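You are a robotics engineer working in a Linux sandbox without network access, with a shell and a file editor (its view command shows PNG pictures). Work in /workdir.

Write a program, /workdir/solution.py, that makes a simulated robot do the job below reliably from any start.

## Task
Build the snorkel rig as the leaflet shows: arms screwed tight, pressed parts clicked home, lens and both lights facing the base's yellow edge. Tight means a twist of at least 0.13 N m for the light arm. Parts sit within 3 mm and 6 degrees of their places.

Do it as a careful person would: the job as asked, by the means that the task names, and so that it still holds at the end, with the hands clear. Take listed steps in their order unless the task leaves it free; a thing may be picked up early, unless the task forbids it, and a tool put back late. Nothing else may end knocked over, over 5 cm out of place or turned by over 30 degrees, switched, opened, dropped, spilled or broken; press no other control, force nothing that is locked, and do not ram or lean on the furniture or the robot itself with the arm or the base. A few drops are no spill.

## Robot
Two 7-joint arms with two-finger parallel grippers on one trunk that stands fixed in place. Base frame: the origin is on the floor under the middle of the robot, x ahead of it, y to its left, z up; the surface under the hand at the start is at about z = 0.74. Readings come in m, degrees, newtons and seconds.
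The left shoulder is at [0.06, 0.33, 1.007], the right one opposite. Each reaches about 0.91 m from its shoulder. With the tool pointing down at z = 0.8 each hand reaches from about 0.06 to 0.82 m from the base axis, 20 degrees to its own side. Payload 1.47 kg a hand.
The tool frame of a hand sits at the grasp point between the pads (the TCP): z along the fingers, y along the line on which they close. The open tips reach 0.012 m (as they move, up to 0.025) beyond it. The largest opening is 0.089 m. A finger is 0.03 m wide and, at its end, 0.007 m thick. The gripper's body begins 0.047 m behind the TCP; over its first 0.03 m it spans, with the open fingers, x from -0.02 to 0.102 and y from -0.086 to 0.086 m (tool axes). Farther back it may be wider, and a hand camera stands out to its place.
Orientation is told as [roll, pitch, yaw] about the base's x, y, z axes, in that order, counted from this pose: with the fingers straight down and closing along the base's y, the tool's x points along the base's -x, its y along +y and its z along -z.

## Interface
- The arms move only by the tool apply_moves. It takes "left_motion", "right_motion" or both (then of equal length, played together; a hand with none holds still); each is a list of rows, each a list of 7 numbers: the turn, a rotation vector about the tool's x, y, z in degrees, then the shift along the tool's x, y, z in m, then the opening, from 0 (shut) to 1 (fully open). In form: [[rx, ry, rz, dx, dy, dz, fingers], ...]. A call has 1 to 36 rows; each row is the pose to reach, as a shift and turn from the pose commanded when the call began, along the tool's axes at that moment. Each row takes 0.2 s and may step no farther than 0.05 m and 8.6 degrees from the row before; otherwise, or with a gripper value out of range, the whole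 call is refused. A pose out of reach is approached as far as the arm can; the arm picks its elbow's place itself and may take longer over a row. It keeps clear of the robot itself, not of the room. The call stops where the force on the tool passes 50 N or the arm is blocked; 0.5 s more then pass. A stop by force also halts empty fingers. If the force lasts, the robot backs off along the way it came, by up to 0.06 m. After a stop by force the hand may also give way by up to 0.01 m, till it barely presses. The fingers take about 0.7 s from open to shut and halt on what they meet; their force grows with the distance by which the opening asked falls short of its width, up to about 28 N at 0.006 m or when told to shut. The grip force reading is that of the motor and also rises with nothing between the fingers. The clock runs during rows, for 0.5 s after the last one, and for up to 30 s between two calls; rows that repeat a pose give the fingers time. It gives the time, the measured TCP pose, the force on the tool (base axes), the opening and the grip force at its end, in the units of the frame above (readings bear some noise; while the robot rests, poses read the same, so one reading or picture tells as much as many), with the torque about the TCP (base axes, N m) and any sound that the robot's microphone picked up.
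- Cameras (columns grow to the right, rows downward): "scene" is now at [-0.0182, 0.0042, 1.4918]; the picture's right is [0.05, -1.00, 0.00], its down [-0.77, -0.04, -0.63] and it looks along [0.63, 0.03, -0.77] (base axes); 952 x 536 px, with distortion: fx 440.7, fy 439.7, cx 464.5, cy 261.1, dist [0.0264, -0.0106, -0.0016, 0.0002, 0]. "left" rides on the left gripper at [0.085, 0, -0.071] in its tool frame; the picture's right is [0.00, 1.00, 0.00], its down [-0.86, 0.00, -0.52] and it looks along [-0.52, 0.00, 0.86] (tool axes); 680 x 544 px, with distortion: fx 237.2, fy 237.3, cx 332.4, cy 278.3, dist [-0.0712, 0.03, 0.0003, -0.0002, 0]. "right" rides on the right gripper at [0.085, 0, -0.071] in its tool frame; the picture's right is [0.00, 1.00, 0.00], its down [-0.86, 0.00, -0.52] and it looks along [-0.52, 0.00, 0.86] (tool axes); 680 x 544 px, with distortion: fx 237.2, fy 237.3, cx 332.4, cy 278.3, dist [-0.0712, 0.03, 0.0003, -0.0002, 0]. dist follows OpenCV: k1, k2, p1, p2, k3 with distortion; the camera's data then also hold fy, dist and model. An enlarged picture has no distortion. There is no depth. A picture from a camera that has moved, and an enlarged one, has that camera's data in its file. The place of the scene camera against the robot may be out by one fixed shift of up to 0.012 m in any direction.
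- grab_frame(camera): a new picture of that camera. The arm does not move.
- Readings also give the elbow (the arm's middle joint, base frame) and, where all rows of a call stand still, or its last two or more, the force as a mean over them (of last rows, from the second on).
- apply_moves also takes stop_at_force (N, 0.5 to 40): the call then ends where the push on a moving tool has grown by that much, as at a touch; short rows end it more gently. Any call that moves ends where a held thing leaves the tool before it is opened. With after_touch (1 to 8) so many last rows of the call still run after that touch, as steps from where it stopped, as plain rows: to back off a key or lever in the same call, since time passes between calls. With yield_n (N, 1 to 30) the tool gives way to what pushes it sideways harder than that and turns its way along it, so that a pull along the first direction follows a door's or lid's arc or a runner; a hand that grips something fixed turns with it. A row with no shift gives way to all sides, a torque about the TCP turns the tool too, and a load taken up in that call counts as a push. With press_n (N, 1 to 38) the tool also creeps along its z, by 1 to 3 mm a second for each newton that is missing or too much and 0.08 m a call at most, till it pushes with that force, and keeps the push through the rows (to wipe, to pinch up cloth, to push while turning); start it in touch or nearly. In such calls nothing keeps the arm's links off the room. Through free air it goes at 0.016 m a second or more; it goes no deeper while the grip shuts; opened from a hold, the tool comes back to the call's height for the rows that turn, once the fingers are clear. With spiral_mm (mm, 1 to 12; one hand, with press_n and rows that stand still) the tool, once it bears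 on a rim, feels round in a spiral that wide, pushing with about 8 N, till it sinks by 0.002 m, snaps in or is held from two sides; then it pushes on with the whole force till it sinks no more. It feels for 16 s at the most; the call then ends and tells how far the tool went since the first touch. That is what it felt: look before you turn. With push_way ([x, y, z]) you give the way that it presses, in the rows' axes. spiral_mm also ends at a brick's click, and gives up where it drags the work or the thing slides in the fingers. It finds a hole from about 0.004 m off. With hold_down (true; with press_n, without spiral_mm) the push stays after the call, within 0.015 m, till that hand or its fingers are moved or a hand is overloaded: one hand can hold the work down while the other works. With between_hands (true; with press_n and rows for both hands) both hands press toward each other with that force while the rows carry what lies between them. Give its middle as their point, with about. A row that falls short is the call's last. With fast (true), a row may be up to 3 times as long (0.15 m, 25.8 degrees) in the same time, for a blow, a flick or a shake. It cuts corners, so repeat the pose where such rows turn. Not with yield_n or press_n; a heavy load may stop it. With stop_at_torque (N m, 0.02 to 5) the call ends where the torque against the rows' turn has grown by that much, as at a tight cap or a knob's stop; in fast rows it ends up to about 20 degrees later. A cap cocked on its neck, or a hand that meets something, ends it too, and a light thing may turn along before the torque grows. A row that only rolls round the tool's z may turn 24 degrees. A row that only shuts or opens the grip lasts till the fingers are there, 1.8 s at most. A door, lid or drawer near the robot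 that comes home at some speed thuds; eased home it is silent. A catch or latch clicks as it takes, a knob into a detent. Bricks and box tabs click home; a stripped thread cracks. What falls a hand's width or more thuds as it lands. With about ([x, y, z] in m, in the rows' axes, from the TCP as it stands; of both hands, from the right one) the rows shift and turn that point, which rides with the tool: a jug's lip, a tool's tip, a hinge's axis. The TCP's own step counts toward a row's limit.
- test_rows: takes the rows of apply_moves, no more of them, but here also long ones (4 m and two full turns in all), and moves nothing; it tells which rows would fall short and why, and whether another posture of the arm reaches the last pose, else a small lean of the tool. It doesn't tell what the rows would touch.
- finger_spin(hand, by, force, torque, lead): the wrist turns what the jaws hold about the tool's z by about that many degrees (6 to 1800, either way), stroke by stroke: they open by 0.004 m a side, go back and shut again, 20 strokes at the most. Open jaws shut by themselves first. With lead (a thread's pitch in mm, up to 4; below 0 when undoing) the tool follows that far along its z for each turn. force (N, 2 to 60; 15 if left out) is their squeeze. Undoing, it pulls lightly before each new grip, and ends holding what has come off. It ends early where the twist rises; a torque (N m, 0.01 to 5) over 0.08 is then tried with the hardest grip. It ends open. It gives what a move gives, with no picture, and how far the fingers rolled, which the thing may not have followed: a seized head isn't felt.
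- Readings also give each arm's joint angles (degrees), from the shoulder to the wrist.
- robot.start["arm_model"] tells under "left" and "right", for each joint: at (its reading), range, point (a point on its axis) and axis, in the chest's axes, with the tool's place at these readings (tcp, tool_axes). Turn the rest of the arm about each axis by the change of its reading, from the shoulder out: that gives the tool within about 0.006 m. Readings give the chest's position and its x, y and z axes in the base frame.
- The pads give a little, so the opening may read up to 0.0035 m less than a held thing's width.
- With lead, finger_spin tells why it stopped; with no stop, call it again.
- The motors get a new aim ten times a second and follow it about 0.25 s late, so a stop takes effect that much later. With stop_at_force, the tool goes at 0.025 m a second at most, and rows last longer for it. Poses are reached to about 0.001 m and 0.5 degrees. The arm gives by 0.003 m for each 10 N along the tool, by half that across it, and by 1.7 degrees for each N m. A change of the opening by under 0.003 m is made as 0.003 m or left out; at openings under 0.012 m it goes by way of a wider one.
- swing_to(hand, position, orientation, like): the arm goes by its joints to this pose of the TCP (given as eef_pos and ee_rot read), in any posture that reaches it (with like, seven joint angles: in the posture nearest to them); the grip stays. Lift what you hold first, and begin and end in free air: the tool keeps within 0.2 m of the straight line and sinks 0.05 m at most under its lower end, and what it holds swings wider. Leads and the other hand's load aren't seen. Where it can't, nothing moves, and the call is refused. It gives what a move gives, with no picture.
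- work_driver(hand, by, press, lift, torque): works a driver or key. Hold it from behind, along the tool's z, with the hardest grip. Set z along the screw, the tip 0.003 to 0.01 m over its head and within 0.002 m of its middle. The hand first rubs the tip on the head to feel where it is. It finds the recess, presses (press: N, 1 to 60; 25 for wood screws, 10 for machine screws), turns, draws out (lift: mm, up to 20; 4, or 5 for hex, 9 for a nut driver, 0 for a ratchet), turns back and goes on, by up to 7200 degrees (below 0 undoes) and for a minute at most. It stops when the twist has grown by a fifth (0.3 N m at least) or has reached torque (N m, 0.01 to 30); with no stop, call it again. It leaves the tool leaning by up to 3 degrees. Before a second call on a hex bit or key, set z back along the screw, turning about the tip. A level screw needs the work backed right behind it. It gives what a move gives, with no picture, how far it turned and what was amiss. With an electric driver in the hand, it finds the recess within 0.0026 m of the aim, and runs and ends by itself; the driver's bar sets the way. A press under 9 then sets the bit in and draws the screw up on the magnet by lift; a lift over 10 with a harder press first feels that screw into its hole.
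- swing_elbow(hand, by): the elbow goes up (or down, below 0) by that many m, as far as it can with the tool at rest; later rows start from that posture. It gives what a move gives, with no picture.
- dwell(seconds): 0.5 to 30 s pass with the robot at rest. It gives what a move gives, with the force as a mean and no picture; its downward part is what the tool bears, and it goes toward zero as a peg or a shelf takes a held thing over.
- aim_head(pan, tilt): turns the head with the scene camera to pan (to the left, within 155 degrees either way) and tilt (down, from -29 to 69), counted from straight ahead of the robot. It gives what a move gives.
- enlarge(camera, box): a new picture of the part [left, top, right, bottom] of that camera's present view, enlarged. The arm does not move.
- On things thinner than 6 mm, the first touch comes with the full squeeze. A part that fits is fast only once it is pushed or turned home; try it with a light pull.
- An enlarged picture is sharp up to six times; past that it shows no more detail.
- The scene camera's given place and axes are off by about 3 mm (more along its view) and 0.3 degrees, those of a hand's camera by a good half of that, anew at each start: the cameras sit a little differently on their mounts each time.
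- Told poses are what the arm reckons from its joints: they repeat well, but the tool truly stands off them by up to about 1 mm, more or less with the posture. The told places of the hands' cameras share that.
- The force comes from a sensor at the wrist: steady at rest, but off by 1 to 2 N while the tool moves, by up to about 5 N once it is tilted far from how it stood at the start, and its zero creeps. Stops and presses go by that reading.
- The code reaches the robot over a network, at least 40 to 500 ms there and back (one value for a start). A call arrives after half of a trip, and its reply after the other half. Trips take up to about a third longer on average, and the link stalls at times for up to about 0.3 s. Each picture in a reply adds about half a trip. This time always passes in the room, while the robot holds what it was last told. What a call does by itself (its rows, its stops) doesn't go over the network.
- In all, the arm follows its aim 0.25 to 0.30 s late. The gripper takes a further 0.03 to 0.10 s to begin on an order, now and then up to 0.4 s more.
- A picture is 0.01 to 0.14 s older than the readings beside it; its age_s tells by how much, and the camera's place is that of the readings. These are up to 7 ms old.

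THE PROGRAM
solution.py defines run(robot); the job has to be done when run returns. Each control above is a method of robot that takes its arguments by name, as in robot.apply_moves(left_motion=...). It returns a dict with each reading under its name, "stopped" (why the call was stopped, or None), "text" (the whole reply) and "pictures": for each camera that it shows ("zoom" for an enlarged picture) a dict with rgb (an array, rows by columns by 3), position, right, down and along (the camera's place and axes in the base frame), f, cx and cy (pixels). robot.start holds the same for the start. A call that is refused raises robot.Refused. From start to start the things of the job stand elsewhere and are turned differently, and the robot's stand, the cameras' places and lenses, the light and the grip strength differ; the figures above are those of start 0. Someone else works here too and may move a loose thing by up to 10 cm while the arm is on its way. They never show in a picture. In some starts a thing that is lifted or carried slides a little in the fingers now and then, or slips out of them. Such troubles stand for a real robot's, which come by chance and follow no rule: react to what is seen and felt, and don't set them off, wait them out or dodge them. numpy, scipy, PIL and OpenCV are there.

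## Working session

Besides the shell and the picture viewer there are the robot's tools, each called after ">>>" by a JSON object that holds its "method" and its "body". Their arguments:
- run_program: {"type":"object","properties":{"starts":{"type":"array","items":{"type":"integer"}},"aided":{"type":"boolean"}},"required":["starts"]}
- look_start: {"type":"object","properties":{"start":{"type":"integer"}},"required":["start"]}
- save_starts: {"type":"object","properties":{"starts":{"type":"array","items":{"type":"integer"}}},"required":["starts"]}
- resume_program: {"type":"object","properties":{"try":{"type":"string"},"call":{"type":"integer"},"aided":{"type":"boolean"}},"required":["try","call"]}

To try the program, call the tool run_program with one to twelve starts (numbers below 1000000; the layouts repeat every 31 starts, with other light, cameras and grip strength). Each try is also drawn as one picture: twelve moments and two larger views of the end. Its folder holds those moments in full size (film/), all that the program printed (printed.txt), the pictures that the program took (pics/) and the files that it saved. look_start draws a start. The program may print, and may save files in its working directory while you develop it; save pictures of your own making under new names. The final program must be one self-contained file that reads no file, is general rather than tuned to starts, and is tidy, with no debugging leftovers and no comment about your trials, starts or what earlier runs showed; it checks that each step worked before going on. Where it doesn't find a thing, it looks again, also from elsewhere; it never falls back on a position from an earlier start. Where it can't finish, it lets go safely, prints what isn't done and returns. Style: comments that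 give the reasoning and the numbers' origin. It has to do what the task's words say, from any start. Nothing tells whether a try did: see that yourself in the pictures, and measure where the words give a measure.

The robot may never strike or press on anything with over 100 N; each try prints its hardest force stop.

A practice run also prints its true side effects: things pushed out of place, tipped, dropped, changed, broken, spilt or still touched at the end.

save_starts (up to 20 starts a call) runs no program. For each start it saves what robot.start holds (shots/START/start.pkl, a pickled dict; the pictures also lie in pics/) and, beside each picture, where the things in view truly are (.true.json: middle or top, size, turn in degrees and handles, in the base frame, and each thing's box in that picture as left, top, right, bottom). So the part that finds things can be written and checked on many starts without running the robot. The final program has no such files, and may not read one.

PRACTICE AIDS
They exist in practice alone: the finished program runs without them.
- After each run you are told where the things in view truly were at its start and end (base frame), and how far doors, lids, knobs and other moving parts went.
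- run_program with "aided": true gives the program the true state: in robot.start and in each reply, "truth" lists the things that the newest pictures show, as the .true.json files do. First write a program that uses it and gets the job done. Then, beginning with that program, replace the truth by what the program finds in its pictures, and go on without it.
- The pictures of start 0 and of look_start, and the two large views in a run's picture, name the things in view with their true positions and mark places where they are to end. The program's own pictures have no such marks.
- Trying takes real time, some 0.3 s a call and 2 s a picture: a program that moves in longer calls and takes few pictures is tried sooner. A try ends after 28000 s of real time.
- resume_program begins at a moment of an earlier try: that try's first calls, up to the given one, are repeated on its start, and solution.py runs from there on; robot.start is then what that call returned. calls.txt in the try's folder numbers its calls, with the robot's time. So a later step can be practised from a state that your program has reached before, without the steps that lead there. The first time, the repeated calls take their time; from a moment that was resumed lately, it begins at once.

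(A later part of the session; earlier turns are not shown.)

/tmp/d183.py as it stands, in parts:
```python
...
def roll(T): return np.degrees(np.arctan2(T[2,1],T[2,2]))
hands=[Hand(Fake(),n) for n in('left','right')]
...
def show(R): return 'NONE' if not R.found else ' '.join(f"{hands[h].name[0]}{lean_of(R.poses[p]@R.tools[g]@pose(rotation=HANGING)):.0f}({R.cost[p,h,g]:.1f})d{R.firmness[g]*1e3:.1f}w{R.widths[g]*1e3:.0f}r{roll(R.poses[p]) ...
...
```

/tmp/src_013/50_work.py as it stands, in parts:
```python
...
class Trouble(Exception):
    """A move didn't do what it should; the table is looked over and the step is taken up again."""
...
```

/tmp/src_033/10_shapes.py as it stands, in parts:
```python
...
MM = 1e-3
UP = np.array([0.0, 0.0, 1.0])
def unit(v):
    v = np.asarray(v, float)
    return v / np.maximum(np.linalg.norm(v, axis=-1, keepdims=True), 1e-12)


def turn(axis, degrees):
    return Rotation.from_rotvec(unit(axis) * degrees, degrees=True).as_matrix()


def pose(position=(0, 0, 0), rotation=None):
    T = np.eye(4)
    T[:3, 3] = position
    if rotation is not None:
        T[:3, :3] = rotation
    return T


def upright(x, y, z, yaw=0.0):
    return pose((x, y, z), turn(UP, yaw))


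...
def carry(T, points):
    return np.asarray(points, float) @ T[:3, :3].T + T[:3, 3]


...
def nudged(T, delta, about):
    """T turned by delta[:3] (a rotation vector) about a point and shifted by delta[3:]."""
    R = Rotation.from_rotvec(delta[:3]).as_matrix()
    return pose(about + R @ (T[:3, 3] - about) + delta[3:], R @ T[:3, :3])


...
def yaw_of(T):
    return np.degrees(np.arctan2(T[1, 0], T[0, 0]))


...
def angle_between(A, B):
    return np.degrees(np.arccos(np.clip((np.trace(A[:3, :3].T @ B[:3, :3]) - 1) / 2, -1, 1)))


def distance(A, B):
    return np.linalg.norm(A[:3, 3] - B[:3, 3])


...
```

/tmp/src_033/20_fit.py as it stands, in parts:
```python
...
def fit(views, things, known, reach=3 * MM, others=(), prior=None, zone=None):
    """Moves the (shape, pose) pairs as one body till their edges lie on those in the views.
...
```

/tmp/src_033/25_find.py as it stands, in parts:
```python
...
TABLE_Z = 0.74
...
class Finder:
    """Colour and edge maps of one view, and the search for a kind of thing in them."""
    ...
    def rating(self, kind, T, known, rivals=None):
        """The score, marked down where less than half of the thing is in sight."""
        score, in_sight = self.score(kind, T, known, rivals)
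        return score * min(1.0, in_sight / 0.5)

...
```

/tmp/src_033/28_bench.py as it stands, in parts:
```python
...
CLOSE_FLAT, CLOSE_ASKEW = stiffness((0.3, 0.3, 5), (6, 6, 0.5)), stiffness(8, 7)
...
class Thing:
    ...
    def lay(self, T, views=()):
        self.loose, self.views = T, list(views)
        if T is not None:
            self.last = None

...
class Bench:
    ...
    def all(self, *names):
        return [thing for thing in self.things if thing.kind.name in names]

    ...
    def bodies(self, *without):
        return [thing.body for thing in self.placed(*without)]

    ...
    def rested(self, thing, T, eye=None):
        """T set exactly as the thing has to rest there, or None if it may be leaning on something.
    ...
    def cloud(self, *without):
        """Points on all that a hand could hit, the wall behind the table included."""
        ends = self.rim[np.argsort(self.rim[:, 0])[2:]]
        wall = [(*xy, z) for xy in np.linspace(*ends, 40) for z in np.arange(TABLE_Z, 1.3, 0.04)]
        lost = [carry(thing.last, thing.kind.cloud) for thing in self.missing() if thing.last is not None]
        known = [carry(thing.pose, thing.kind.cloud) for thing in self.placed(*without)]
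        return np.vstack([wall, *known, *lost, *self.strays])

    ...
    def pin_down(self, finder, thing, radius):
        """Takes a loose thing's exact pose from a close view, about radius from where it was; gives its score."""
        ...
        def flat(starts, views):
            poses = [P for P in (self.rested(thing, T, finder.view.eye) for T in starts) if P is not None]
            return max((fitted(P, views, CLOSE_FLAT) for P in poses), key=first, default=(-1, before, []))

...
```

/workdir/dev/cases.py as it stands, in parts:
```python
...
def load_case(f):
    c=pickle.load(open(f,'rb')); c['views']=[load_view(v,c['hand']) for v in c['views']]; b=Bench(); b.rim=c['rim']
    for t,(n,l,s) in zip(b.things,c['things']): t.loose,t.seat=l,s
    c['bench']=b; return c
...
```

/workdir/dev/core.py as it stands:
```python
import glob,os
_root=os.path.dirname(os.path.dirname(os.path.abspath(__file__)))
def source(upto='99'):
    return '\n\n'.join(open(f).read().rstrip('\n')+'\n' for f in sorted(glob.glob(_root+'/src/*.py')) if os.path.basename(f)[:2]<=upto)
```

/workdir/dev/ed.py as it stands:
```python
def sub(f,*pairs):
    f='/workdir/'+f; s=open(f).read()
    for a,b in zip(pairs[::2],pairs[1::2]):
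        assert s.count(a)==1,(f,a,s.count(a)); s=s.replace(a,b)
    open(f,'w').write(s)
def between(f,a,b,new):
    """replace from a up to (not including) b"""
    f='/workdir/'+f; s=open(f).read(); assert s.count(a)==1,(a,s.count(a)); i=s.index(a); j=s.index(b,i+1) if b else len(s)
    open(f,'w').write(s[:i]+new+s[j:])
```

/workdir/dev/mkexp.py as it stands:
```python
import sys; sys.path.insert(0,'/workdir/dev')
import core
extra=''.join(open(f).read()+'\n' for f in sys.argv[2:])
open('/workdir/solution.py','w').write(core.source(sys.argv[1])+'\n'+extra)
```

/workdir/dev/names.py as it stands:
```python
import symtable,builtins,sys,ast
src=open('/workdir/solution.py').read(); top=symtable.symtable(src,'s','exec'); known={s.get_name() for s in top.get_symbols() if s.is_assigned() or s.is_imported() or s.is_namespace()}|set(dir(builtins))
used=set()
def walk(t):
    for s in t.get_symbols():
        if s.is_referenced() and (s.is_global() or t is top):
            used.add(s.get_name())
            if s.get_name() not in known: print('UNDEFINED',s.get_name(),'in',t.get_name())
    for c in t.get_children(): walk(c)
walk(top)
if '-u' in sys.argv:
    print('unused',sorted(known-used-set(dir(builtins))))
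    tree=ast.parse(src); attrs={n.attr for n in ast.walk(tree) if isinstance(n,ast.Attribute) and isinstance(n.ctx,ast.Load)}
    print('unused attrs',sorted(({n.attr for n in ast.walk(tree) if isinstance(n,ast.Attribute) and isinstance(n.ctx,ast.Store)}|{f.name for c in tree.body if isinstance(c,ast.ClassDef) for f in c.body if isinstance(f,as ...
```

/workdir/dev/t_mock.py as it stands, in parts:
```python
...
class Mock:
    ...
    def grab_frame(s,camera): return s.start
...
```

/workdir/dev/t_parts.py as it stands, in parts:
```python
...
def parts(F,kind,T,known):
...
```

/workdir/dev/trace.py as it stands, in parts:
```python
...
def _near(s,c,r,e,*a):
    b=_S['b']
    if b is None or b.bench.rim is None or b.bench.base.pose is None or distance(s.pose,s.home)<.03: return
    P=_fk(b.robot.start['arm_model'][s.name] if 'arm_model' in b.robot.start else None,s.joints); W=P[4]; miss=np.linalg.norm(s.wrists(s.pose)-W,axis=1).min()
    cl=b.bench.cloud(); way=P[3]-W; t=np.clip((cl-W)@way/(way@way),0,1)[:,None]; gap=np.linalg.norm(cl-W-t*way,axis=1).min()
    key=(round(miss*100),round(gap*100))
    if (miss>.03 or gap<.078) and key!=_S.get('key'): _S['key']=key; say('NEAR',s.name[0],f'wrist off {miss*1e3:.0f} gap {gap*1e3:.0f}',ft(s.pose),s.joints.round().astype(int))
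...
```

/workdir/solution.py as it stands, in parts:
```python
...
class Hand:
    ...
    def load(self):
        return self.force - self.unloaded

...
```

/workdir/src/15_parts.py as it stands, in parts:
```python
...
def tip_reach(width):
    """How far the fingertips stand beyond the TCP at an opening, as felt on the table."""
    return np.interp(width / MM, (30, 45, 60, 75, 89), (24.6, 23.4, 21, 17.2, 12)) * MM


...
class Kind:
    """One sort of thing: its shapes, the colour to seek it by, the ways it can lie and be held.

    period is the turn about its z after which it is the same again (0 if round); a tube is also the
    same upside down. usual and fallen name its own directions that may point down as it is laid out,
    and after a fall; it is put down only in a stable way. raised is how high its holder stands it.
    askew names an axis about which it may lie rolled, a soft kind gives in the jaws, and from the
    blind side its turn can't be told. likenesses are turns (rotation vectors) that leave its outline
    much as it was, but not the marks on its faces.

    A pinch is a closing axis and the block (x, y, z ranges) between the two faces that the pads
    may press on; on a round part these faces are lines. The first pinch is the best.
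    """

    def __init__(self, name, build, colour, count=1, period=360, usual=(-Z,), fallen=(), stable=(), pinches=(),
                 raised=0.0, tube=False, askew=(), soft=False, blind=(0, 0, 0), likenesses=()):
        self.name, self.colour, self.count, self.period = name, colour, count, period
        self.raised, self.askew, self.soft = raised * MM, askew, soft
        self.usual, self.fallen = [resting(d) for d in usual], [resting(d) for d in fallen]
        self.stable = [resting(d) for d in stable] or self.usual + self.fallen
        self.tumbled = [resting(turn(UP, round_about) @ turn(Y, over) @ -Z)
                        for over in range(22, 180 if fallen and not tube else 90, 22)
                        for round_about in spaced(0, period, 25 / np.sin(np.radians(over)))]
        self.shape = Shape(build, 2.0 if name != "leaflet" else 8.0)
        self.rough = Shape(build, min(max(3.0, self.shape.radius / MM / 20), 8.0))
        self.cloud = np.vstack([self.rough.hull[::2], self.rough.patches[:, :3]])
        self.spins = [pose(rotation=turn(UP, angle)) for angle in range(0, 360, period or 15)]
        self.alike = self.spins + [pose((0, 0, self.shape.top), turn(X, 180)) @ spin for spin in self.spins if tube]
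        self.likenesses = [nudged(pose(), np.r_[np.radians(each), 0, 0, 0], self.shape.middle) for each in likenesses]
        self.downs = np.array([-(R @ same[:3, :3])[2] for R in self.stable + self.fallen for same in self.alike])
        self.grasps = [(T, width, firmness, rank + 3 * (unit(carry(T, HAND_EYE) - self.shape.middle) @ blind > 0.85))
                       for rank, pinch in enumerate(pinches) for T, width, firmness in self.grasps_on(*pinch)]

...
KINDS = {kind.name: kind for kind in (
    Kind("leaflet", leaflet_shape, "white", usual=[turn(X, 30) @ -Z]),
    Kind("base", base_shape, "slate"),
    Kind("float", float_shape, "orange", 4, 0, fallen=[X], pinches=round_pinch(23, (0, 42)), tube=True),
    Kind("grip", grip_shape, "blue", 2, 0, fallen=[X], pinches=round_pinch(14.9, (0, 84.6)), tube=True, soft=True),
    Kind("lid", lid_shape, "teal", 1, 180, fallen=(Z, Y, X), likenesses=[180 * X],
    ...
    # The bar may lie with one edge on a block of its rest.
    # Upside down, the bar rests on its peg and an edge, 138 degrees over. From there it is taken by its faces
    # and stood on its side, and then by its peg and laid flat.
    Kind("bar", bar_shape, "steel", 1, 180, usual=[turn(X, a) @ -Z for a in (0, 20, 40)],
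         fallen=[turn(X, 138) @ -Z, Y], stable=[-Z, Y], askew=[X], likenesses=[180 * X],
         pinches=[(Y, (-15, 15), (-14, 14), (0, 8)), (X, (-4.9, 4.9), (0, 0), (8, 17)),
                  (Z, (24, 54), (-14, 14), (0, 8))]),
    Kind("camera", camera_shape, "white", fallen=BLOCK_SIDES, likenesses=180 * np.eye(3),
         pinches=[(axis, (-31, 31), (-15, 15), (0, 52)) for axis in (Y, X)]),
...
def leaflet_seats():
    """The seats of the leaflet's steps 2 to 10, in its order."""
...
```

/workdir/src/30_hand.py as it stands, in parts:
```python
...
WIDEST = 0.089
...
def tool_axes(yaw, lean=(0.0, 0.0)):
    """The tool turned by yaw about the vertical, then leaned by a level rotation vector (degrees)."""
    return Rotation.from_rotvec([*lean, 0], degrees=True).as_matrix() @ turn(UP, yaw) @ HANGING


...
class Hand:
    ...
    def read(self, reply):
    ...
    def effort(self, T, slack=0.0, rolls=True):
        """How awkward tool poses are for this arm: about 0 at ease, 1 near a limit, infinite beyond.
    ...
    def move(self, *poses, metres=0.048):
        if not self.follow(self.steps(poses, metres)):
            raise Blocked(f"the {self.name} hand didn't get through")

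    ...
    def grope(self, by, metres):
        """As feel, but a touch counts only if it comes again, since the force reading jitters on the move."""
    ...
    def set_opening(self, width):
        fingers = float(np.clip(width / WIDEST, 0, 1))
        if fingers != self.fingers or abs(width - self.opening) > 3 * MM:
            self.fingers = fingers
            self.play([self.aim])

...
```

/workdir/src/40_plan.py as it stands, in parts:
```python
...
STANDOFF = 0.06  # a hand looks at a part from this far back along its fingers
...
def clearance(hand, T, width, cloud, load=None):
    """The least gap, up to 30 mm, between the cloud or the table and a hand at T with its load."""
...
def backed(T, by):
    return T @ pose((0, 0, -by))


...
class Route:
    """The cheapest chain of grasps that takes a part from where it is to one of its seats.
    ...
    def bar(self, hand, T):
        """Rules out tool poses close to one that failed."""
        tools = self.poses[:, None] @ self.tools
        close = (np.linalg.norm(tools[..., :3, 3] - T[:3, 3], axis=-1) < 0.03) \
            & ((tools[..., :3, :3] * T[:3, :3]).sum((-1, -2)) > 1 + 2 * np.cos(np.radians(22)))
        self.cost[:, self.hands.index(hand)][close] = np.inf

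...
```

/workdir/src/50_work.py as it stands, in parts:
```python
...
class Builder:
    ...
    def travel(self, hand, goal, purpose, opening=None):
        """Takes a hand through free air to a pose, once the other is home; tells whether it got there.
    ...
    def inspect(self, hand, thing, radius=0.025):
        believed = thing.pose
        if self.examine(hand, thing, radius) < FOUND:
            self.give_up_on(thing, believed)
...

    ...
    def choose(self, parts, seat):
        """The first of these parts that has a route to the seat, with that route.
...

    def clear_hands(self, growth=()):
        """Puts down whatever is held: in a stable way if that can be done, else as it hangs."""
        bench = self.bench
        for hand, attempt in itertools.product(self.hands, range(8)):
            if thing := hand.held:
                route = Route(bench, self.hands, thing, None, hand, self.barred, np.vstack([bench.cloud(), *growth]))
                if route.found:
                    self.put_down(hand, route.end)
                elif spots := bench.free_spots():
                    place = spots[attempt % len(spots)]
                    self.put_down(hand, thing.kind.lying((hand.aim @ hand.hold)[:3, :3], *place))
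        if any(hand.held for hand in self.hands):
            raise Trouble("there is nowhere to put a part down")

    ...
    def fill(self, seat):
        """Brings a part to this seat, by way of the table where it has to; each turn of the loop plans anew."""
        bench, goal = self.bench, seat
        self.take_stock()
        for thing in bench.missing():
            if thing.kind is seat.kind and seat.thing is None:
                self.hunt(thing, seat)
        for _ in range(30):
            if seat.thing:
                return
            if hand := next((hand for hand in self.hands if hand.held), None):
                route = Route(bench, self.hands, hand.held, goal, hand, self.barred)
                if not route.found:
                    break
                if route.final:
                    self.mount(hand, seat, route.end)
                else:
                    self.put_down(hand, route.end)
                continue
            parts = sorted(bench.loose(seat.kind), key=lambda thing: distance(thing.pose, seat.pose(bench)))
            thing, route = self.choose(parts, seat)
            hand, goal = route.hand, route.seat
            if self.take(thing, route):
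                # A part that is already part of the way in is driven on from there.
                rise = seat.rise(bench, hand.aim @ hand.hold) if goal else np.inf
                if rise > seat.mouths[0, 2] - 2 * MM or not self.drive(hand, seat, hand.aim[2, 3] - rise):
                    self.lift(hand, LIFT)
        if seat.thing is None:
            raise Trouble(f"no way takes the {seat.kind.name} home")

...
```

```bash
cd /workdir; export OMP_NUM_THREADS=1; cat > /tmp/d183b.py <<'EOF'
exec(open('/tmp/d183.py').read().split("if __name__")[0])
for k in KINDS.values():
    if k.likenesses: print(k.name,k.shape.middle*1e3,k.shape.patches[:,:3].mean(0)*1e3)
seat=[s for s in leaflet_seats() if s.kind.name=='bar'][0]
c=load_case(glob.glob(f'runs/033_start183/cases/057_*')[0]); b=c['bench']; t=b.things[c['index']]; k=t.kind
T=c['T']@pose((0,0,.008),turn(X,180)); T=b.rested(t,T); print(T,roll(T)); t.lay(T)
R=Route(b,hands,t,seat); print(show(R))
st=R.cost[:R.first_seat]; print('starts finite',np.isfinite(st).sum())
face=np.flatnonzero(R.widths<.009); print(len(face),len(R.widths))
tools=R.poses[0]@R.tools[face]; ok=-tools[:,2,2]>np.cos(np.radians(56)); print(ok.sum(),np.degrees(np.arccos(-tools[ok,2,2])).round(),R.firmness[face][ok]*1e3)
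for g,Tt in zip(face[ok],tools[ok]):
    if R.firmness[g]<.0009: print(Tt[:3,3],Tt[:3,2],[h.effort(Tt).round(1) for h in hands],round(clearance(hands[0],Tt,.026,b.cloud(t))*1e3,1),R.cost[0,:,g])
rs=R.cost[R.first_rest:]; print('rests finite with face',np.isfinite(rs[:,:,face]).sum())
onedge=np.abs(R.poses[R.first_rest:,2,2])<.1; print('edge rests',onedge.sum(),'peg',np.isfinite(rs[onedge][:,:,np.abs(R.widths-.0098)<1e-4]).sum())
EOF
python3 /tmp/d183b.py; sed -n '/^class Shape/,/^    def box/p' src/10_shapes.py
```

```text
lid [ 0.    0.   12.85] [-0.   -0.   13.31]
level [-0.02  0.    8.25] [-0.    0.    9.57]
light [ 0.    0.25 22.66] [-0.   -6.04 25.04]
bar [0.  0.  8.5] [-0.    0.    4.49]
camera [ 0.   0.3 26.2] [ 0.65  3.12 26.29]
[[ 0.94  0.25  0.22  0.34]
 [ 0.33 -0.7  -0.63  0.13]
 [-0.    0.67 -0.74  0.76]
 [ 0.    0.    0.    1.  ]] 138.00000000000003
NONE
starts finite 192
496 1708
96 [55. 55. 55. 55. 55. 55. 55. 51. 51. 51. 51. 51. 51. 51. 49. 49. 49. 49. 49. 49. 49. 48. 48. 48. 48. 48. 48. 49. 49. 49. 49. 49. 49. 49. 51. 51. 51. 51. 51. 51. 51. 55. 55. 55. 55. 55. 55. 55. 55.
 55. 55. 55. 55. 55. 55. 51. 51. 51. 51. 51. 51. 51. 49. 49. 49. 49. 49. 49. 49. 48. 48. 48. 48. 48. 48. 49. 49. 49. 49. 49. 49. 49. 51. 51. 51. 51. 51. 51. 51. 55. 55. 55. 55. 55. 55. 55.] [0.55 0.85 1.15 1.6  2.2  3.   4.2  0.55 0.85 1.15 1.6  2.2  3.   4.2  0.55 0.85 1.15 1.6  2.2  3.   4.2  0.55 0.85 1.15 1.6  2.2  3.   0.55 0.85 1.15 1.6  2.2  3.   4.2  0.55 0.85 1.15 1.6  2.2
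 3.   4.2  0.55 0.85 1.15 1.6  2.2  3.   4.2  0.55 0.85 1.15 1.6  2.2  3.   4.2  0.55 0.85 1.15 1.6  2.2  3.   4.2  0.55 0.85 1.15 1.6  2.2  3.   4.2  0.55 0.85 1.15 1.6  2.2  3.   0.55 0.85 1.15
 1.6  2.2  3.   4.2  0.55 0.85 1.15 1.6  2.2  3.   4.2  0.55 0.85 1.15 1.6  2.2  3.   4.2 ]
[0.4  0.13 0.77] [-0.68  0.44 -0.58] [np.float64(0.1), np.float64(0.0)] -26.7 [17.58 17.13]
[0.4  0.13 0.77] [-0.68  0.44 -0.58] [np.float64(0.1), np.float64(0.0)] -25.7 [12.41 11.99]
[0.4  0.12 0.78] [-0.55  0.55 -0.63] [np.float64(0.1), np.float64(0.0)] -24.9 [17.1  16.84]
[0.39 0.13 0.77] [-0.55  0.55 -0.63] [np.float64(0.1), np.float64(0.0)] -23.3 [11.94 11.7 ]
[0.39 0.12 0.78] [-0.41  0.63 -0.66] [np.float64(0.1), np.float64(0.0)] -17.7 [16.81 16.73]
[0.39 0.12 0.77] [-0.41  0.63 -0.66] [np.float64(0.1), np.float64(0.0)] -19.2 [11.67 11.59]
[0.38 0.12 0.77] [-0.25  0.7  -0.67] [np.float64(0.1), np.float64(0.0)] -20.0 [16.74 16.69]
[0.38 0.12 0.77] [-0.25  0.7  -0.67] [np.float64(0.1), np.float64(0.0)] -21.4 [11.61 11.56]
[0.38 0.12 0.78] [-0.08  0.75 -0.66] [np.float64(0.1), np.float64(0.0)] -20.7 [16.78 16.73]
[0.38 0.12 0.77] [-0.08  0.75 -0.66] [np.float64(0.1), np.float64(0.0)] -22.6 [11.65 11.59]
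[0.37 0.12 0.78] [ 0.09  0.77 -0.63] [np.float64(0.1), np.float64(0.0)] -23.0 [16.89 16.84]
[0.37 0.12 0.77] [ 0.09  0.77 -0.63] [np.float64(0.1), np.float64(0.0)] -23.3 [11.76 11.71]
[0.36 0.12 0.77] [ 0.26  0.77 -0.58] [np.float64(0.1), np.float64(0.0)] -23.1 [17.08 17.03]
[0.37 0.12 0.77] [ 0.26  0.77 -0.58] [np.float64(0.1), np.float64(0.0)] -23.8 [11.95 11.9 ]
[0.36 0.12 0.77] [ 0.26  0.77 -0.58] [np.float64(0.5), np.float64(inf)] -23.1 [17.56   inf]
[0.37 0.12 0.77] [ 0.26  0.77 -0.58] [np.float64(0.5), np.float64(inf)] -23.8 [12.43   inf]
[0.37 0.12 0.78] [ 0.09  0.77 -0.63] [np.float64(0.5), np.float64(inf)] -22.0 [17.39   inf]
[0.37 0.12 0.77] [ 0.09  0.77 -0.63] [np.float64(0.5), np.float64(inf)] -22.8 [12.26   inf]
[0.38 0.12 0.78] [-0.08  0.75 -0.66] [np.float64(0.5), np.float64(inf)] -20.7 [17.28   inf]
[0.38 0.12 0.77] [-0.08  0.75 -0.66] [np.float64(0.5), np.float64(inf)] -22.6 [12.15   inf]
[0.38 0.12 0.77] [-0.25  0.7  -0.67] [np.float64(0.5), np.float64(inf)] -20.0 [17.23   inf]
[0.38 0.12 0.77] [-0.25  0.7  -0.67] [np.float64(0.5), np.float64(inf)] -21.1 [12.1  inf]
[0.39 0.12 0.78] [-0.41  0.63 -0.66] [np.float64(0.5), np.float64(inf)] -21.0 [17.25   inf]
[0.39 0.12 0.77] [-0.41  0.63 -0.66] [np.float64(0.5), np.float64(inf)] -20.3 [12.11   inf]
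[0.4  0.12 0.78] [-0.55  0.55 -0.63] [np.float64(0.5), np.float64(inf)] -26.9 [17.51   inf]
[0.39 0.13 0.77] [-0.55  0.55 -0.63] [np.float64(0.5), np.float64(inf)] -26.7 [12.35   inf]
[0.4  0.13 0.77] [-0.68  0.44 -0.58] [np.float64(0.5), np.float64(inf)] -26.7 [17.94   inf]
[0.4  0.13 0.77] [-0.68  0.44 -0.58] [np.float64(0.5), np.float64(inf)] -25.7 [12.77   inf]
rests finite with face 17662
edge rests 144 peg 19934
class Shape:
    """A rigid thing made of boxes and turned pieces (sizes given in mm, kept in m).

    It holds what the rest needs of it: solids (what hides things and what a hand may hit), edge
    samples (to fit its pose in a picture) and coloured skin samples (to find and recognise it).
    """

    def __init__(self, build, step):
        self.step = step
        self.solids, self.rims, self.barrels, self.patches = [], [], [], []
        build(self)

        def stacked(rows, width, lengths):
            table = np.vstack(rows).astype(float) if rows else np.zeros((0, width))
            table[:, lengths] *= MM
            return table
        self.solids = stacked(self.solids, 7, [0, 1, 2, 3, 4, 5])
        self.rims = stacked(self.rims, 15, [0, 1, 2, 12])
        self.barrels = stacked(self.barrels, 9, [0, 1, 2, 6])
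        self.patches = stacked(self.patches, 8, [0, 1, 2])
        self.colours = set(self.patches[:, 6])
        self.hull = np.vstack([self.rims[:, :3] + self.rims[:, 12:13] * self.rims[:, i:i + 3] for i in (6, 9)])
        low, high = self.hull.min(0), self.hull.max(0)
        self.middle, self.top = (low + high) / 2, high[2]
        self.radius = np.linalg.norm(self.hull - self.middle, axis=1).max()

    def _rim(self, points, along, side1, side2, bevel, weight):
        n = len(points)
        self.rims.append(np.c_[points, np.broadcast_to(along, (n, 3)), np.broadcast_to(side1, (n, 3)),
                               np.broadcast_to(side2, (n, 3)), np.tile([bevel, weight, len(self.solids)], (n, 1))])

    def _patch(self, points, normals, colour):
        if colour:
            n = len(points)
            self.patches.append(np.c_[points, np.broadcast_to(normals, (n, 3)),
                                      np.tile([COLOUR_INDEX[colour], len(self.solids)], (n, 1))])

    def box(self, x, y, z, colour=None, bevel=0.0, weight=1.0):
```

```bash
cd /workdir; for f in $(grep -l "TROUBLE the bar slipped" runs/0*/log.txt); do echo $f; grep -A4 "TROUBLE the bar slipped" $f | grep -o "bar:[0-9.]* [^#]*\|inspect bar.*" | head -2 | cut -c1-110; done; ls runs | cut -c1-3 | uniq -c | tr '\n' ' '; echo; grep -h -o "TROUBLE the [a-z]* slipped" runs/0{29,3}*/log.txt | sort | uniq -c
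```

```text
runs/017_start8/log.txt
bar:0.84 [645.   27.9 741.9]y83.7l3.1 err[-2.4  1.   2.4]y-0t0/3 
runs/019_start10/log.txt
bar:0.84 [560.3 -33.1 744. ]y69.1l3.5 err[-5.2 -2.2  4.5]y1t0/3 
runs/019_start3/log.txt
bar:0.85 [672.6 -12.  746.4]y73.0l5.0 err[-5.1 -3.2  6.9]y2t0/5 
runs/020_start36/log.txt
bar:0.86 [436.7   7.8 741.9]y0.3l1.8 err[-0.4  2.   2.4]y0t0/2 
runs/020_start37/log.txt
bar:0.72 [481.7 153.7 748.5]y108.7l5.3 err[11.  -4.  -6.1]t88/5 
runs/020_start39/log.txt
bar:0.81 [610.   30.5 745.5]y-74.0l14.7 err[-1.   0.3  5.7]y-1t0/15 
runs/022_start62/log.txt
bar:0.83 [ 390.2 -164.6  747.5]y-0.0l12.3 err[-9.2 -1.8  7.8]y-0t0/12 
runs/028_start64/log.txt
bar:0.79 [772.4 101.2 744.5]y98.3l5.1 err[ 9.7  4.3 -9. ]y-2t0/5 
runs/030_start30/log.txt
bar:0.90 [382.  110.1 740.7]y-122.7l2.5  
runs/031_start55/log.txt
bar:0.83 [767.8 -40.3 740.6]y78.5l0.3  
runs/032_start124/log.txt
bar:0.85 [ 393.4 -165.1  743.9]y176.6l1.9  
bar:0.85 [ 391.9 -178.6  744.1]y175.9l2.0  
runs/032_start129/log.txt
bar:0.84 [431.5  56.4 743. ]y3.7l1.5  
runs/033_start183/log.txt
bar:0.88 [336.1 131.5 750. ]y19.3l38.3  
      1 002       1 003       1 005       1 006       6 007       1 008       2 009       2 010       1 011       1 012       6 013       2 014       2 015       6 016       8 017       5 018       4 019       6 020       2 021       1 022       1 023       1 024       1 025       1 026       1 027       4 028      12 029      12 030      12 031      12 032      12 033 
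      7 TROUBLE the bar slipped
      5 TROUBLE the camera slipped
      2 TROUBLE the cartridge slipped
      4 TROUBLE the filter slipped
      2 TROUBLE the float slipped
      3 TROUBLE the grip slipped
      5 TROUBLE the housing slipped
      8 TROUBLE the light slipped
```

```bash
cd /workdir; export OMP_NUM_THREADS=1; python3 - <<'EOF'
exec(open('/workdir/dev/ed.py').read())
sub('src/15_parts.py','''    # Upside down, the bar rests on its peg and an edge, 138 degrees over. From there it is taken by its faces
    # and stood on its side, and then by its peg and laid flat.
    Kind("bar", bar_shape, "steel", 1, 180, usual=[turn(X, a) @ -Z for a in (0, 20, 40)],
         fallen=[turn(X, 138) @ -Z, Y], stable=[-Z, Y], askew=[X], likenesses=[180 * X],
         pinches=[(Y, (-15, 15), (-14, 14), (0, 8)), (X, (-4.9, 4.9), (0, 0), (8, 17)),
                  (Z, (24, 54), (-14, 14), (0, 8))]),
''','''    # Upside down, the bar rests on its peg and an edge, 138 degrees over.
    Kind("bar", bar_shape, "steel", 1, 180, usual=[turn(X, a) @ -Z for a in (0, 20, 40)],
         fallen=[Y, turn(X, 138) @ -Z], stable=[-Z], askew=[X], likenesses=[180 * X], pivot=4 * MM * Z,
         pinches=[(Y, (-15, 15), (-14, 14), (0, 8)), (X, (-4.9, 4.9), (0, 0), (8, 17))]),
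''','''blind=(0, 0, 0), likenesses=()):''','''blind=(0, 0, 0), likenesses=(), pivot=None):''',
'''        self.likenesses = [nudged(pose(), np.r_[np.radians(each), 0, 0, 0], self.shape.middle) for each in likenesses]
''','''        pivot = self.shape.middle if pivot is None else pivot
        self.likenesses = [nudged(pose(), np.r_[np.radians(each), 0, 0, 0], pivot) for each in likenesses]
''','''likenesses are turns (rotation vectors) that leave its outline
    much as it was, but not the marks on its faces.
''','''likenesses are turns (rotation vectors, about its middle or
    a pivot) that leave its outline much as it was, but not the marks on its faces.
''')
EOF
cat > /tmp/d183c.py <<'EOF'
exec(open('/tmp/d183.py').read().split("if __name__")[0])
for ns in ((57,58,59),(61,62),(65,66),(69,70),(81,82)):
    prev=None
    for n in ns:
        c=load_case(glob.glob(f'runs/033_start183/cases/{n:03d}_*')[0]); b=c['bench']; t=b.things[c['index']]; v=c['views'][0]; k=t.kind
        t.lay(*(prev or (c['before'],[]))); t0=time.time()
        F=Finder(v,c['hand']['rgb'],t.middle,1.2*MM); r=b.pin_down(F,t,.025); prev=(t.pose,t.views); o=b.bodies(t)
        T2,_=fit([v],[(k.shape,c['T']@k.likenesses[0])],CLOSE_ASKEW,5*MM,o)
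        print(n,'old',round(roll(c['T'])),round(F.rating(t.kind,c['T'],o),3),'flip',round(roll(T2)),round(F.rating(k,T2,o),3),'new',round(roll(t.pose)),round(r,3),t.middle*1e3,'%.1fs'%(time.time()-t0))
EOF
python3 /tmp/d183c.py; grep -n "def rating" -A22 src/25_find.py; grep -n "def score" -A36 src/25_find.py
```

```text
57 old -41 0.873 flip 139 0.943 new 138 0.943 [339.14 129.5  749.26] 2.5s
58 old -41 0.879 flip 137 0.935 new 138 0.92 [338.59 129.68 748.31] 0.2s
59 old -41 0.833 flip 139 0.841 new 138 0.853 [338.67 129.54 748.68] 0.2s
61 old -41 0.898 flip 139 0.947 new 138 0.946 [339.11 127.64 749.05] 2.3s
62 old -41 0.878 flip 137 0.934 new 138 0.91 [339.13 127.92 748.62] 0.2s
65 old 0 0.601 flip -177 0.382 new 0 0.601 [340.94 132.01 748.45] 11.6s
66 old -41 0.689 flip 139 0.819 new 138 0.797 [338.99 126.71 748.69] 5.7s
69 old -41 0.882 flip 139 0.935 new 138 0.939 [339.25 125.57 749.19] 2.1s
70 old -40 0.891 flip 137 0.942 new 138 0.899 [338.94 125.97 748.03] 0.2s
81 old -37 0.777 flip 143 0.808 new -37 0.777 [336.55 129.58 758.68] 10.7s
82 old -41 0.748 flip 139 0.867 new 138 0.808 [341.5  124.13 748.54] 5.5s
181:    def rating(self, kind, T, known, rivals=None):
182-        """The score, marked down where less than half of the thing is in sight."""
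183-        score, in_sight = self.score(kind, T, known, rivals)
184-        return score * min(1.0, in_sight / 0.5)
185-
186-    def search(self, kind, poses, radius, rivals):
187-        """The three best poses near these that differ by 20 degrees or more."""
188-        picks = []
189-        for _, T in sorted(self.sweep(kind, poses, radius, rivals), key=first, reverse=True):
190-            if len(picks) < 3 and all(angle_between(T, other) > 20 for other in picks):
191-                picks.append(T)
192-        return picks
153:    def score(self, kind, T, known, rivals=None):
154-        """How well the picture bears out the kind at this pose (0..1), and how much of it is in sight."""
155-        skin, colour, facing = kind.rough.seen_skin(carry(inverse(T), self.view.eye))
156-        skin = carry(T, skin)
157-        shown = self.view.shows(skin, known)
158-        points, along, weight, out = self.view.edges_of(kind.shape, T, known)
159-        if not shown.any() or len(points) < 6:
160-            return 0.0, 0.0
161-        in_sight, skin, colour, facing = facing[shown].sum() / facing.sum(), skin[shown], colour[shown], facing[shown]
162-        # A lamp's glare speaks neither for nor against a face's colour. Nor does a dull grey on glossy black,
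163-        # or on a white side, which the table's green lights up.
164-        side = skin[:, 2] < carry(T, kind.rough.hull)[:, 2].max() - 3 * MM
165-        greying = (colour == COLOUR_INDEX["black"]) | side & (colour == COLOUR_INDEX["white"])
166-        unsure = np.maximum(sample(self.glare, self.place(skin)), greying * sample(self.dull, self.place(skin)))
167-        right = np.maximum(self.colours_at(skin, colour, rivals), unsure / 2)
168-        # Each colour counts by the root of its area, since small marks tell a part's front from its back.
169-        # So does a red mark that shows where none should be.
170-        group = np.where(self.colours_at(skin, COLOUR_INDEX["red"]) > 0.9, COLOUR_INDEX["red"], colour)
171-        filled = np.average(right, weights=facing / np.sqrt(np.bincount(group, facing)[group]))
172-        tolerance = max(0.8 * MM, 1.5 * self.view.metres_per_pixel(points[0]))
173-        _, miss, clear = self.view.measure(points, along, 1.5 * tolerance)
174-        met = np.average((clear > 0) * np.exp(-(miss / tolerance) ** 2), weights=weight)
175-        # A wrong guess inside a larger patch gives itself away by the colour that runs on past its outline.
176-        beyond = (points + 2.5 * self.pixel * out)[out.any(1)]
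177-        free = self.view.shows(beyond + 0.2 * unit(beyond - self.view.eye), [(kind.shape, T), *known])
178-        spill = self.colours_at(beyond[free], COLOUR_INDEX[kind.colour]).sum() / max(len(beyond), 1)
179-        return np.sqrt(met * filled) * (1 - spill), in_sight
180-
181-    def rating(self, kind, T, known, rivals=None):
182-        """The score, marked down where less than half of the thing is in sight."""
183-        score, in_sight = self.score(kind, T, known, rivals)
184-        return score * min(1.0, in_sight / 0.5)
185-
186-    def search(self, kind, poses, radius, rivals):
187-        """The three best poses near these that differ by 20 degrees or more."""
188-        picks = []
189-        for _, T in sorted(self.sweep(kind, poses, radius, rivals), key=first, reverse=True):
```

```bash
cd /workdir; export OMP_NUM_THREADS=1; sed -n '/    def examine/,/    def hunt/p' src/50_work.py; python3 - <<'EOF'
exec(open('/workdir/dev/ed.py').read())
sub('src/50_work.py','''    def clear_hands(self, growth=()):
''','''    def roll_over(self, bar):
        """Rolls an upside-down bar onto its bottom, since no grasp can turn it so far.

        The fingers come down astride its peg, 4 mm from the raised edge, and roll it over the low one. They
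        first rise as steeply as the raised edge has to, since a level push would only slide the bar along.
        """
        opening, cloud, before = 0.04, self.bench.cloud(bar), bar.pose
        edge = min(carry(before, np.array([(0, -14, 8), (0, 14, 8)]) * MM), key=lambda point: point[2])
        back = unit(before[:3, 2] * (1, 1, 0))
        # From the low edge to the middle of the 30 mm wide fingers, and from the table to their tips.
        path = [(*(edge + away * MM * back)[:2], TABLE_Z + height * MM + tip_reach(opening))
                for away, height in ((40, 3), (27, 18), (-3, 22))]
        ways = [[pose(place, tool_axes(yaw_of(before) + yaw)) for place in path] for yaw in (90, 270)]
        for hand, way in sorted(itertools.product(self.hands, ways), key=lambda pair: pair[0].effort(pair[1][0])):
            room = min(clearance(hand, T, opening, cloud) for T in way)
            if room > 1.2 * MM and self.travel(hand, backed(way[0], STANDOFF), way[0], opening):
                self.inspect(hand, bar)
                if distance(bar.pose, before) < 3 * MM and angle_between(bar.pose, before) < 6:
                    if not hand.grope(-STANDOFF * UP, 0.004):
                        hand.move(*way[1:], metres=0.003)
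                        bar.lay(upright(*(edge - 22 * MM * back)[:2], TABLE_Z, yaw_of(before)))
                    hand.move(backed(hand.aim, STANDOFF), metres=0.02)
                    self.inspect(hand, bar)
                return
        raise Trouble("the bar lies upside down where no hand gets at it")

    def clear_hands(self, growth=()):
''','''            thing, route = self.choose(parts, seat)
''','''            if seat.kind.name == "bar" and parts and parts[0].pose[2, 2] < -0.5:
                self.subject = parts[0]
                self.roll_over(parts[0])
                continue
            thing, route = self.choose(parts, seat)
''')
EOF
dev/mk; sed -n 236,250p runs/033_start183/calls.txt; grep -n "def yaw_of" -A4 src/10_shapes.py
```

```text
    def examine(self, hand, thing, radius=0.025):
        """Takes a loose thing's exact pose from the hand camera, about radius from where it was; gives its score."""
        view = hand.camera.look(carry(thing.pose, thing.kind.rough.hull), radius)
        return self.bench.pin_down(hand.camera.finder(view, thing.middle), thing, radius)

    def give_up_on(self, thing, believed):
        self.bench.mistaken.append((thing.kind, carry(believed, thing.kind.shape.middle)))
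        thing.lose(believed)

    def inspect(self, hand, thing, radius=0.025):
        believed = thing.pose
        if self.examine(hand, thing, radius) < FOUND:
            self.give_up_on(thing, believed)
            raise Trouble(f"the {thing.kind.name} isn't where it was")

    def study(self, thing):
        """Looks at a loose thing till views from two sides agree, since one alone can suit a wrong pose;
        tells whether it is there."""
        believed, score = thing.pose, FOUND * bool(thing.views)
        for _ in range(3):
            if len(thing.views) < 2 and (hand := self.hover(carry(thing.pose, thing.kind.rough.hull), thing.views)):
                score = self.examine(hand, thing)
        if score < FOUND:
            self.give_up_on(thing, believed)
        self.note_strays()
        return score >= FOUND

    def hunt(self, thing, seat=None):
236 420.0 s apply_moves
237 422.2 s apply_moves
238 422.9 s test_rows
239 425.7 s apply_moves
240 426.9 s apply_moves
241 430.4 s apply_moves
242 430.5 s enlarge
243 431.5 s enlarge
244 431.6 s enlarge
245 431.8 s enlarge
246 431.9 s enlarge
247 436.2 s apply_moves
248 436.3 s test_rows
249 439.1 s apply_moves
250 439.2 s enlarge
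54:def yaw_of(T):
55-    return np.degrees(np.arctan2(T[1, 0], T[0, 0]))
56-
57-
58-def lean_of(T):
```

```bash
cd /workdir; ls dev; for f in dev/x_resume.py dev/resume.py; do [ -f $f ] && cat $f | cut -c1-220; done
```

```text
bund2.py
bundle.py
cases.py
col.pkl
col2.py
colplot.py
colstat.py
core.py
ed.py
exp1.py
exp2.py
exp3.py
exp_common.py
fit1.pkl
fit1.py
fit2.pkl
fit2.py
fit3.py
fit4.py
fitfinger.py
fk.py
furn.py
lg
lib0.py
mk
mkexp.py
models.py
mont.py
names.py
nd
nt
ortho.py
ov.py
ovs.py
pmodels.py
pressstat.py
pressstat2.py
reach0.py
reach1.py
synth.py
t_armyaw.py
t_cal.py
t_cal2.py
t_dbg.py
t_find.py
t_flip.py
t_hold.py
t_leaf.py
t_leaf2.py
t_logic.py
t_mock.py
t_one.py
t_parts.py
t_pin.py
t_pin1.py
t_plan.py
t_reseek.py
t_rigyaw.py
t_roll.py
t_roll_show.py
t_route.py
t_seek.py
t_seq.py
t_survey.py
t_syn.py
t_white.py
t_why.py
t_yaw.py
tlib.py
trace.py
v_hold.py
x_drop.py
x_grip.py
x_miss.py
x_p.py
x_pull.py
x_skew.py
x_twist.py
```

```bash
cd /workdir; for f in dev/x_drop.py dev/x_p.py dev/x_skew.py; do echo "--- $f"; cut -c1-240 $f; done; sed -n 1,86p src/29_camera.py | grep -n "def calibrate" -A24
```

```text
--- dev/x_drop.py
# dev only: opens the jaws in mid-carry
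_follow=Hand.follow; _D=dict(rng=None,done=set())
def _dropper(s,poses):
    b=_S['b']
    if _D['rng'] is None: _D['rng']=np.random.default_rng(int(abs(sum(s.robot.start['left_joint angles']))*10)+DROP_SEED)
    if s.held and len(poses)>=4 and id(s.held) not in _D['done']:
        _D['done'].add(id(s.held)); rng=_D['rng']
        if rng.random()<DROP_P.get(s.held.kind.name,DROP_P['*']):
            k=rng.integers(0,min(len(poses)-2,30)); ps=poses[:k+4]; rows=s.rows(ps)
            for r in rows[k:]: r[6]=min(1,(s.width+.008)/WIDEST)
            say('DROP',s.held.kind.name,'at',ft(poses[k]),f'{k}/{len(poses)}')
            s.read(s.robot.apply_moves(**{f'{s.name}_motion':rows})); s.aim=ps[-1]; s.play([s.aim])
    return _follow(s,poses)
Hand.follow=_dropper
--- dev/x_p.py
DROP_P={'*':0.3}; DROP_SEED=2
--- dev/x_skew.py
# dev: in some starts, force a skew grasp at the first pick of the housing, lid and one light
_choose0=Builder.choose; _done=set()
def _choose(s,parts,seat):
    if seat and parts and int(abs(s.robot.start['left_eef_pos'][0])*1e4)%3==0 and parts[0].kind.name in('housing','lid','light') and parts[0].kind.name not in _done:
        t=parts[0]
        if t.views or t.kind.name!='light':
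            for sk in (20,-20):
                R=Route(s.bench,s.hands,t,None,barred=s.barred,skew=sk)
                if R.found: say('FORCED SKEW',t.kind.name,sk); s.subject=t; return t,R
    return _choose0(s,parts,seat)
Builder.choose=_choose
_lift0=Builder.lift
def _lift(s,h,*a): _done.add(h.held.kind.name); return _lift0(s,h,*a)
Builder.lift=_lift
70:    def calibrate(self):
71-        """Finds how the camera truly sits from its own open fingers, which is what it has to guide.
72-
73-        The spreads are those told for a hand camera's mount: 0.17 degrees, most shift along its view.
74-        A finger's edges lie 2.5 mm apart, so the fit is begun at that spacing, out to three spreads.
75-        """
76-        tool, fingers = self.hand.aim, finger_shape(round(self.hand.opening / MM))
77-        tips = fingers.rims[fingers.rims[:, 13] > 0, :3]
78-        views = [self.look(carry(tool, tips[side * tips[:, 1] > 0]), 0.005) for side in (-1, 1)]
79-        for view in views:
80-            view.blockers = []
81-        axes = views[0].pose[:3, :3]
82-        shifts = np.array([*itertools.product(range(-1, 2), range(-1, 2), range(-3, 4))]) @ axes.T * 2.5 * MM
83-        T, met = best_fit(views, [(fingers, tool)], shifts, stiffness(0.17, (1.5, 1.5, 2.5), axes), 3 * MM)
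84-        if met > 0.3:
85-            self.on_tool = inverse(T) @ tool @ self.on_tool
86-        return met
```

```bash
cd /workdir; export OMP_NUM_THREADS=1; sed -n '/^class Thing/,/^class Bench/p' src/28_bench.py | grep -v '^$' | head -50; cat > dev/x_resume.py <<'EOF'
# dev only: takes up a resumed try with the first DONE seats filled, and ends after seat STOP
_seats0=leaflet_seats; _set_up0=Builder.set_up; _SE=[]
def leaflet_seats():
    _SE[:]=_seats0(); return _SE[DONE:STOP]
def _set_up(s):
    if s.head is None:
        for h in s.hands: h.fingers=.5; h.set_opening(WIDEST)
    _set_up0(s); b=s.bench
    for seat in _SE[:DONE]:
        P=seat.pose(b); free=[t for t in b.all(seat.kind.name) if t.seat is None]
        t=min(free,key=lambda t:distance(t.pose,P) if t.pose is not None else .05)
        t.lay(None); t.seat,seat.thing=seat.place,t
    b.strays=[]
Builder.set_up=_set_up
EOF
echo "DONE,STOP=7,8" > /tmp/x_par.py; dev/mk /tmp/x_par.py dev/x_resume.py
```

```text
class Thing:
    """A thing of the kit: loose at a pose, mounted at a seat (a pose on the base), or neither:
    then it is in a hand or not found."""
    def __init__(self, kind, base=None):
        self.kind, self.base = kind, base
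        self.loose = self.seat = None
        self.views = []  # finders of the hands' cameras, since it came to lie where it is
        self.last = None  # its likeliest pose while it is lost
    @property
    def pose(self):
        if self.seat is None:
            return self.loose
        return None if self.base.pose is None else self.base.pose @ self.seat
    @property
    def body(self):
        return self.kind.shape, self.pose
    @property
    def middle(self):
        return carry(self.pose, self.kind.shape.middle)
    def lay(self, T, views=()):
        self.loose, self.views = T, list(views)
        if T is not None:
            self.last = None
    def lose(self, last):
        self.loose, self.views, self.last = None, [], last
class Bench:
```

>>> {"method": "resume_program", "body": {"try": "033_start183", "call": 241}}

```text
start 183: the program ran to its end; ended at 430 s after 0 calls; force stops 0; side effects: none; picture: runs/034_start183/film.png
truly, at the start (base frame, m): rig base middle [0.391, 0.034, 0.797], turned -167.0 degrees; white dive camera middle [0.642, -0.219, 0.766], turned -30.0 degrees; anti-fog cartridge middle [0.509, -0.5, 0.766], turned -78.0 degrees; dive filter middle [0.604, -0.424, 0.78], turned -91.0 degrees; bridge bar middle [0.426, -0.197, 0.748], turned -116.0 degrees; blue grip middle [0.557, -0.093, 0.782], turned 5.0 degrees; orange float middle [0.753, 0.316, 0.761], turned 77.0 degrees; orange float middle [0.391, 0.18, 0.761], turned 39.0 degrees; blue grip middle [0.692, 0.393, 0.782], turned -143.0 degrees; orange float middle [0.548, -0.185, 0.761], turned 54.0 degrees; orange float middle [0.744, -0.565, 0.761], turned 149.0 degrees; dive housing middle [0.695, -0.329, 0.761], turned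 -102.0 degrees; housing lid middle [0.31, -0.37, 0.753], turned 8.0 degrees; bubble level middle [0.5, -0.403, 0.748], turned 28.0 degrees; light arm middle [0.648, 0.295, 0.809], turned -94.0 degrees; dive light middle [0.564, 0.297, 0.767], turned -4.0 degrees
truly, at the end (base frame, m): rig base middle [0.392, 0.032, 0.797], turned -168.0 degrees; white dive camera middle [0.4, 0.032, 0.781], turned -168.0 degrees; anti-fog cartridge middle [0.36, 0.024, 0.781], turned 12.0 degrees; dive filter middle [0.394, 0.058, 0.788], turned 12.0 degrees; bridge bar middle [0.339, 0.13, 0.749], turned -161.0 degrees; blue grip middle [0.49, 0.051, 0.793], turned 17.0 degrees; orange float middle [0.753, 0.316, 0.761], turned 77.0 degrees; orange float middle [0.382, 0.205, 0.761], turned 34.0 degrees; blue grip middle [0.294, 0.01, 0.793], turned 169.0 degrees; orange float middle [0.548, -0.185, 0.761], turned 54.0 degrees; orange float middle [0.744, -0.565, 0.761], turned 149.0 degrees; dive housing middle [0.391, 0.037, 0.772], turned -168.0 degrees; housing lid middle [0.392, 0.031, 0.8], turned 12.0 degrees; bubble level middle [0.5, -0.403, 0.748], turned 28.0 degrees; light arm middle [0.648, 0.295, 0.809], turned -94.0 degrees; dive light middle [0.564, 0.297, 0.767], turned -4.0 degrees
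EXC , in __init__
    super().__init__(hand.robot, hand.name, hand.robot.start["pictures"][hand.name])
                                            ~~~~~~~~~~~~~~~~~~~~~~~~~~~~^^^^^^^^^^^
KeyError: 'left'
```

```bash
cd /workdir; cat >> dev/x_resume.py <<'EOF'
class _Resumed:
    def __init__(s,r):
        s._r=r; s.start=dict(r.start); s.start['pictures']={c:r.grab_frame(camera=c)['pictures'][c] for c in('left','right','scene')}
        s.start.setdefault('arm_model',_pk.load(open('/workdir/shots/0/start.pkl','rb'))['arm_model'] if False else None)
    def __getattr__(s,k): return getattr(s._r,k)
_run1=run
def run(robot): _run1(_Resumed(robot))
EOF
cat > /tmp/x_par.py <<'EOF'
DONE,STOP=7,8
EOF
python3 - <<'EOF'
exec(open('/workdir/dev/ed.py').read())
sub('dev/trace.py',"    if b is None or b.bench.rim is None","    if b is None or not b.robot.start.get('arm_model') or b.bench.rim is None")
EOF
dev/mk /tmp/x_par.py; python3 - <<'EOF'
open('/workdir/solution.py','a').write(open('/workdir/dev/x_resume.py').read())
EOF
cat > dev/mkr <<'EOF'
#!/bin/bash
# mkr DONE STOP [extras after the tracer]
cd /workdir; echo "DONE,STOP=$1,$2" > /tmp/x_par.py; shift 2; python3 dev/mkexp.py 99 /tmp/x_par.py dev/trace.py dev/x_resume.py "$@" && python3 dev/names.py
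EOF
chmod +x dev/mkr; dev/mkr 7 8
```

```text
(no output)
```

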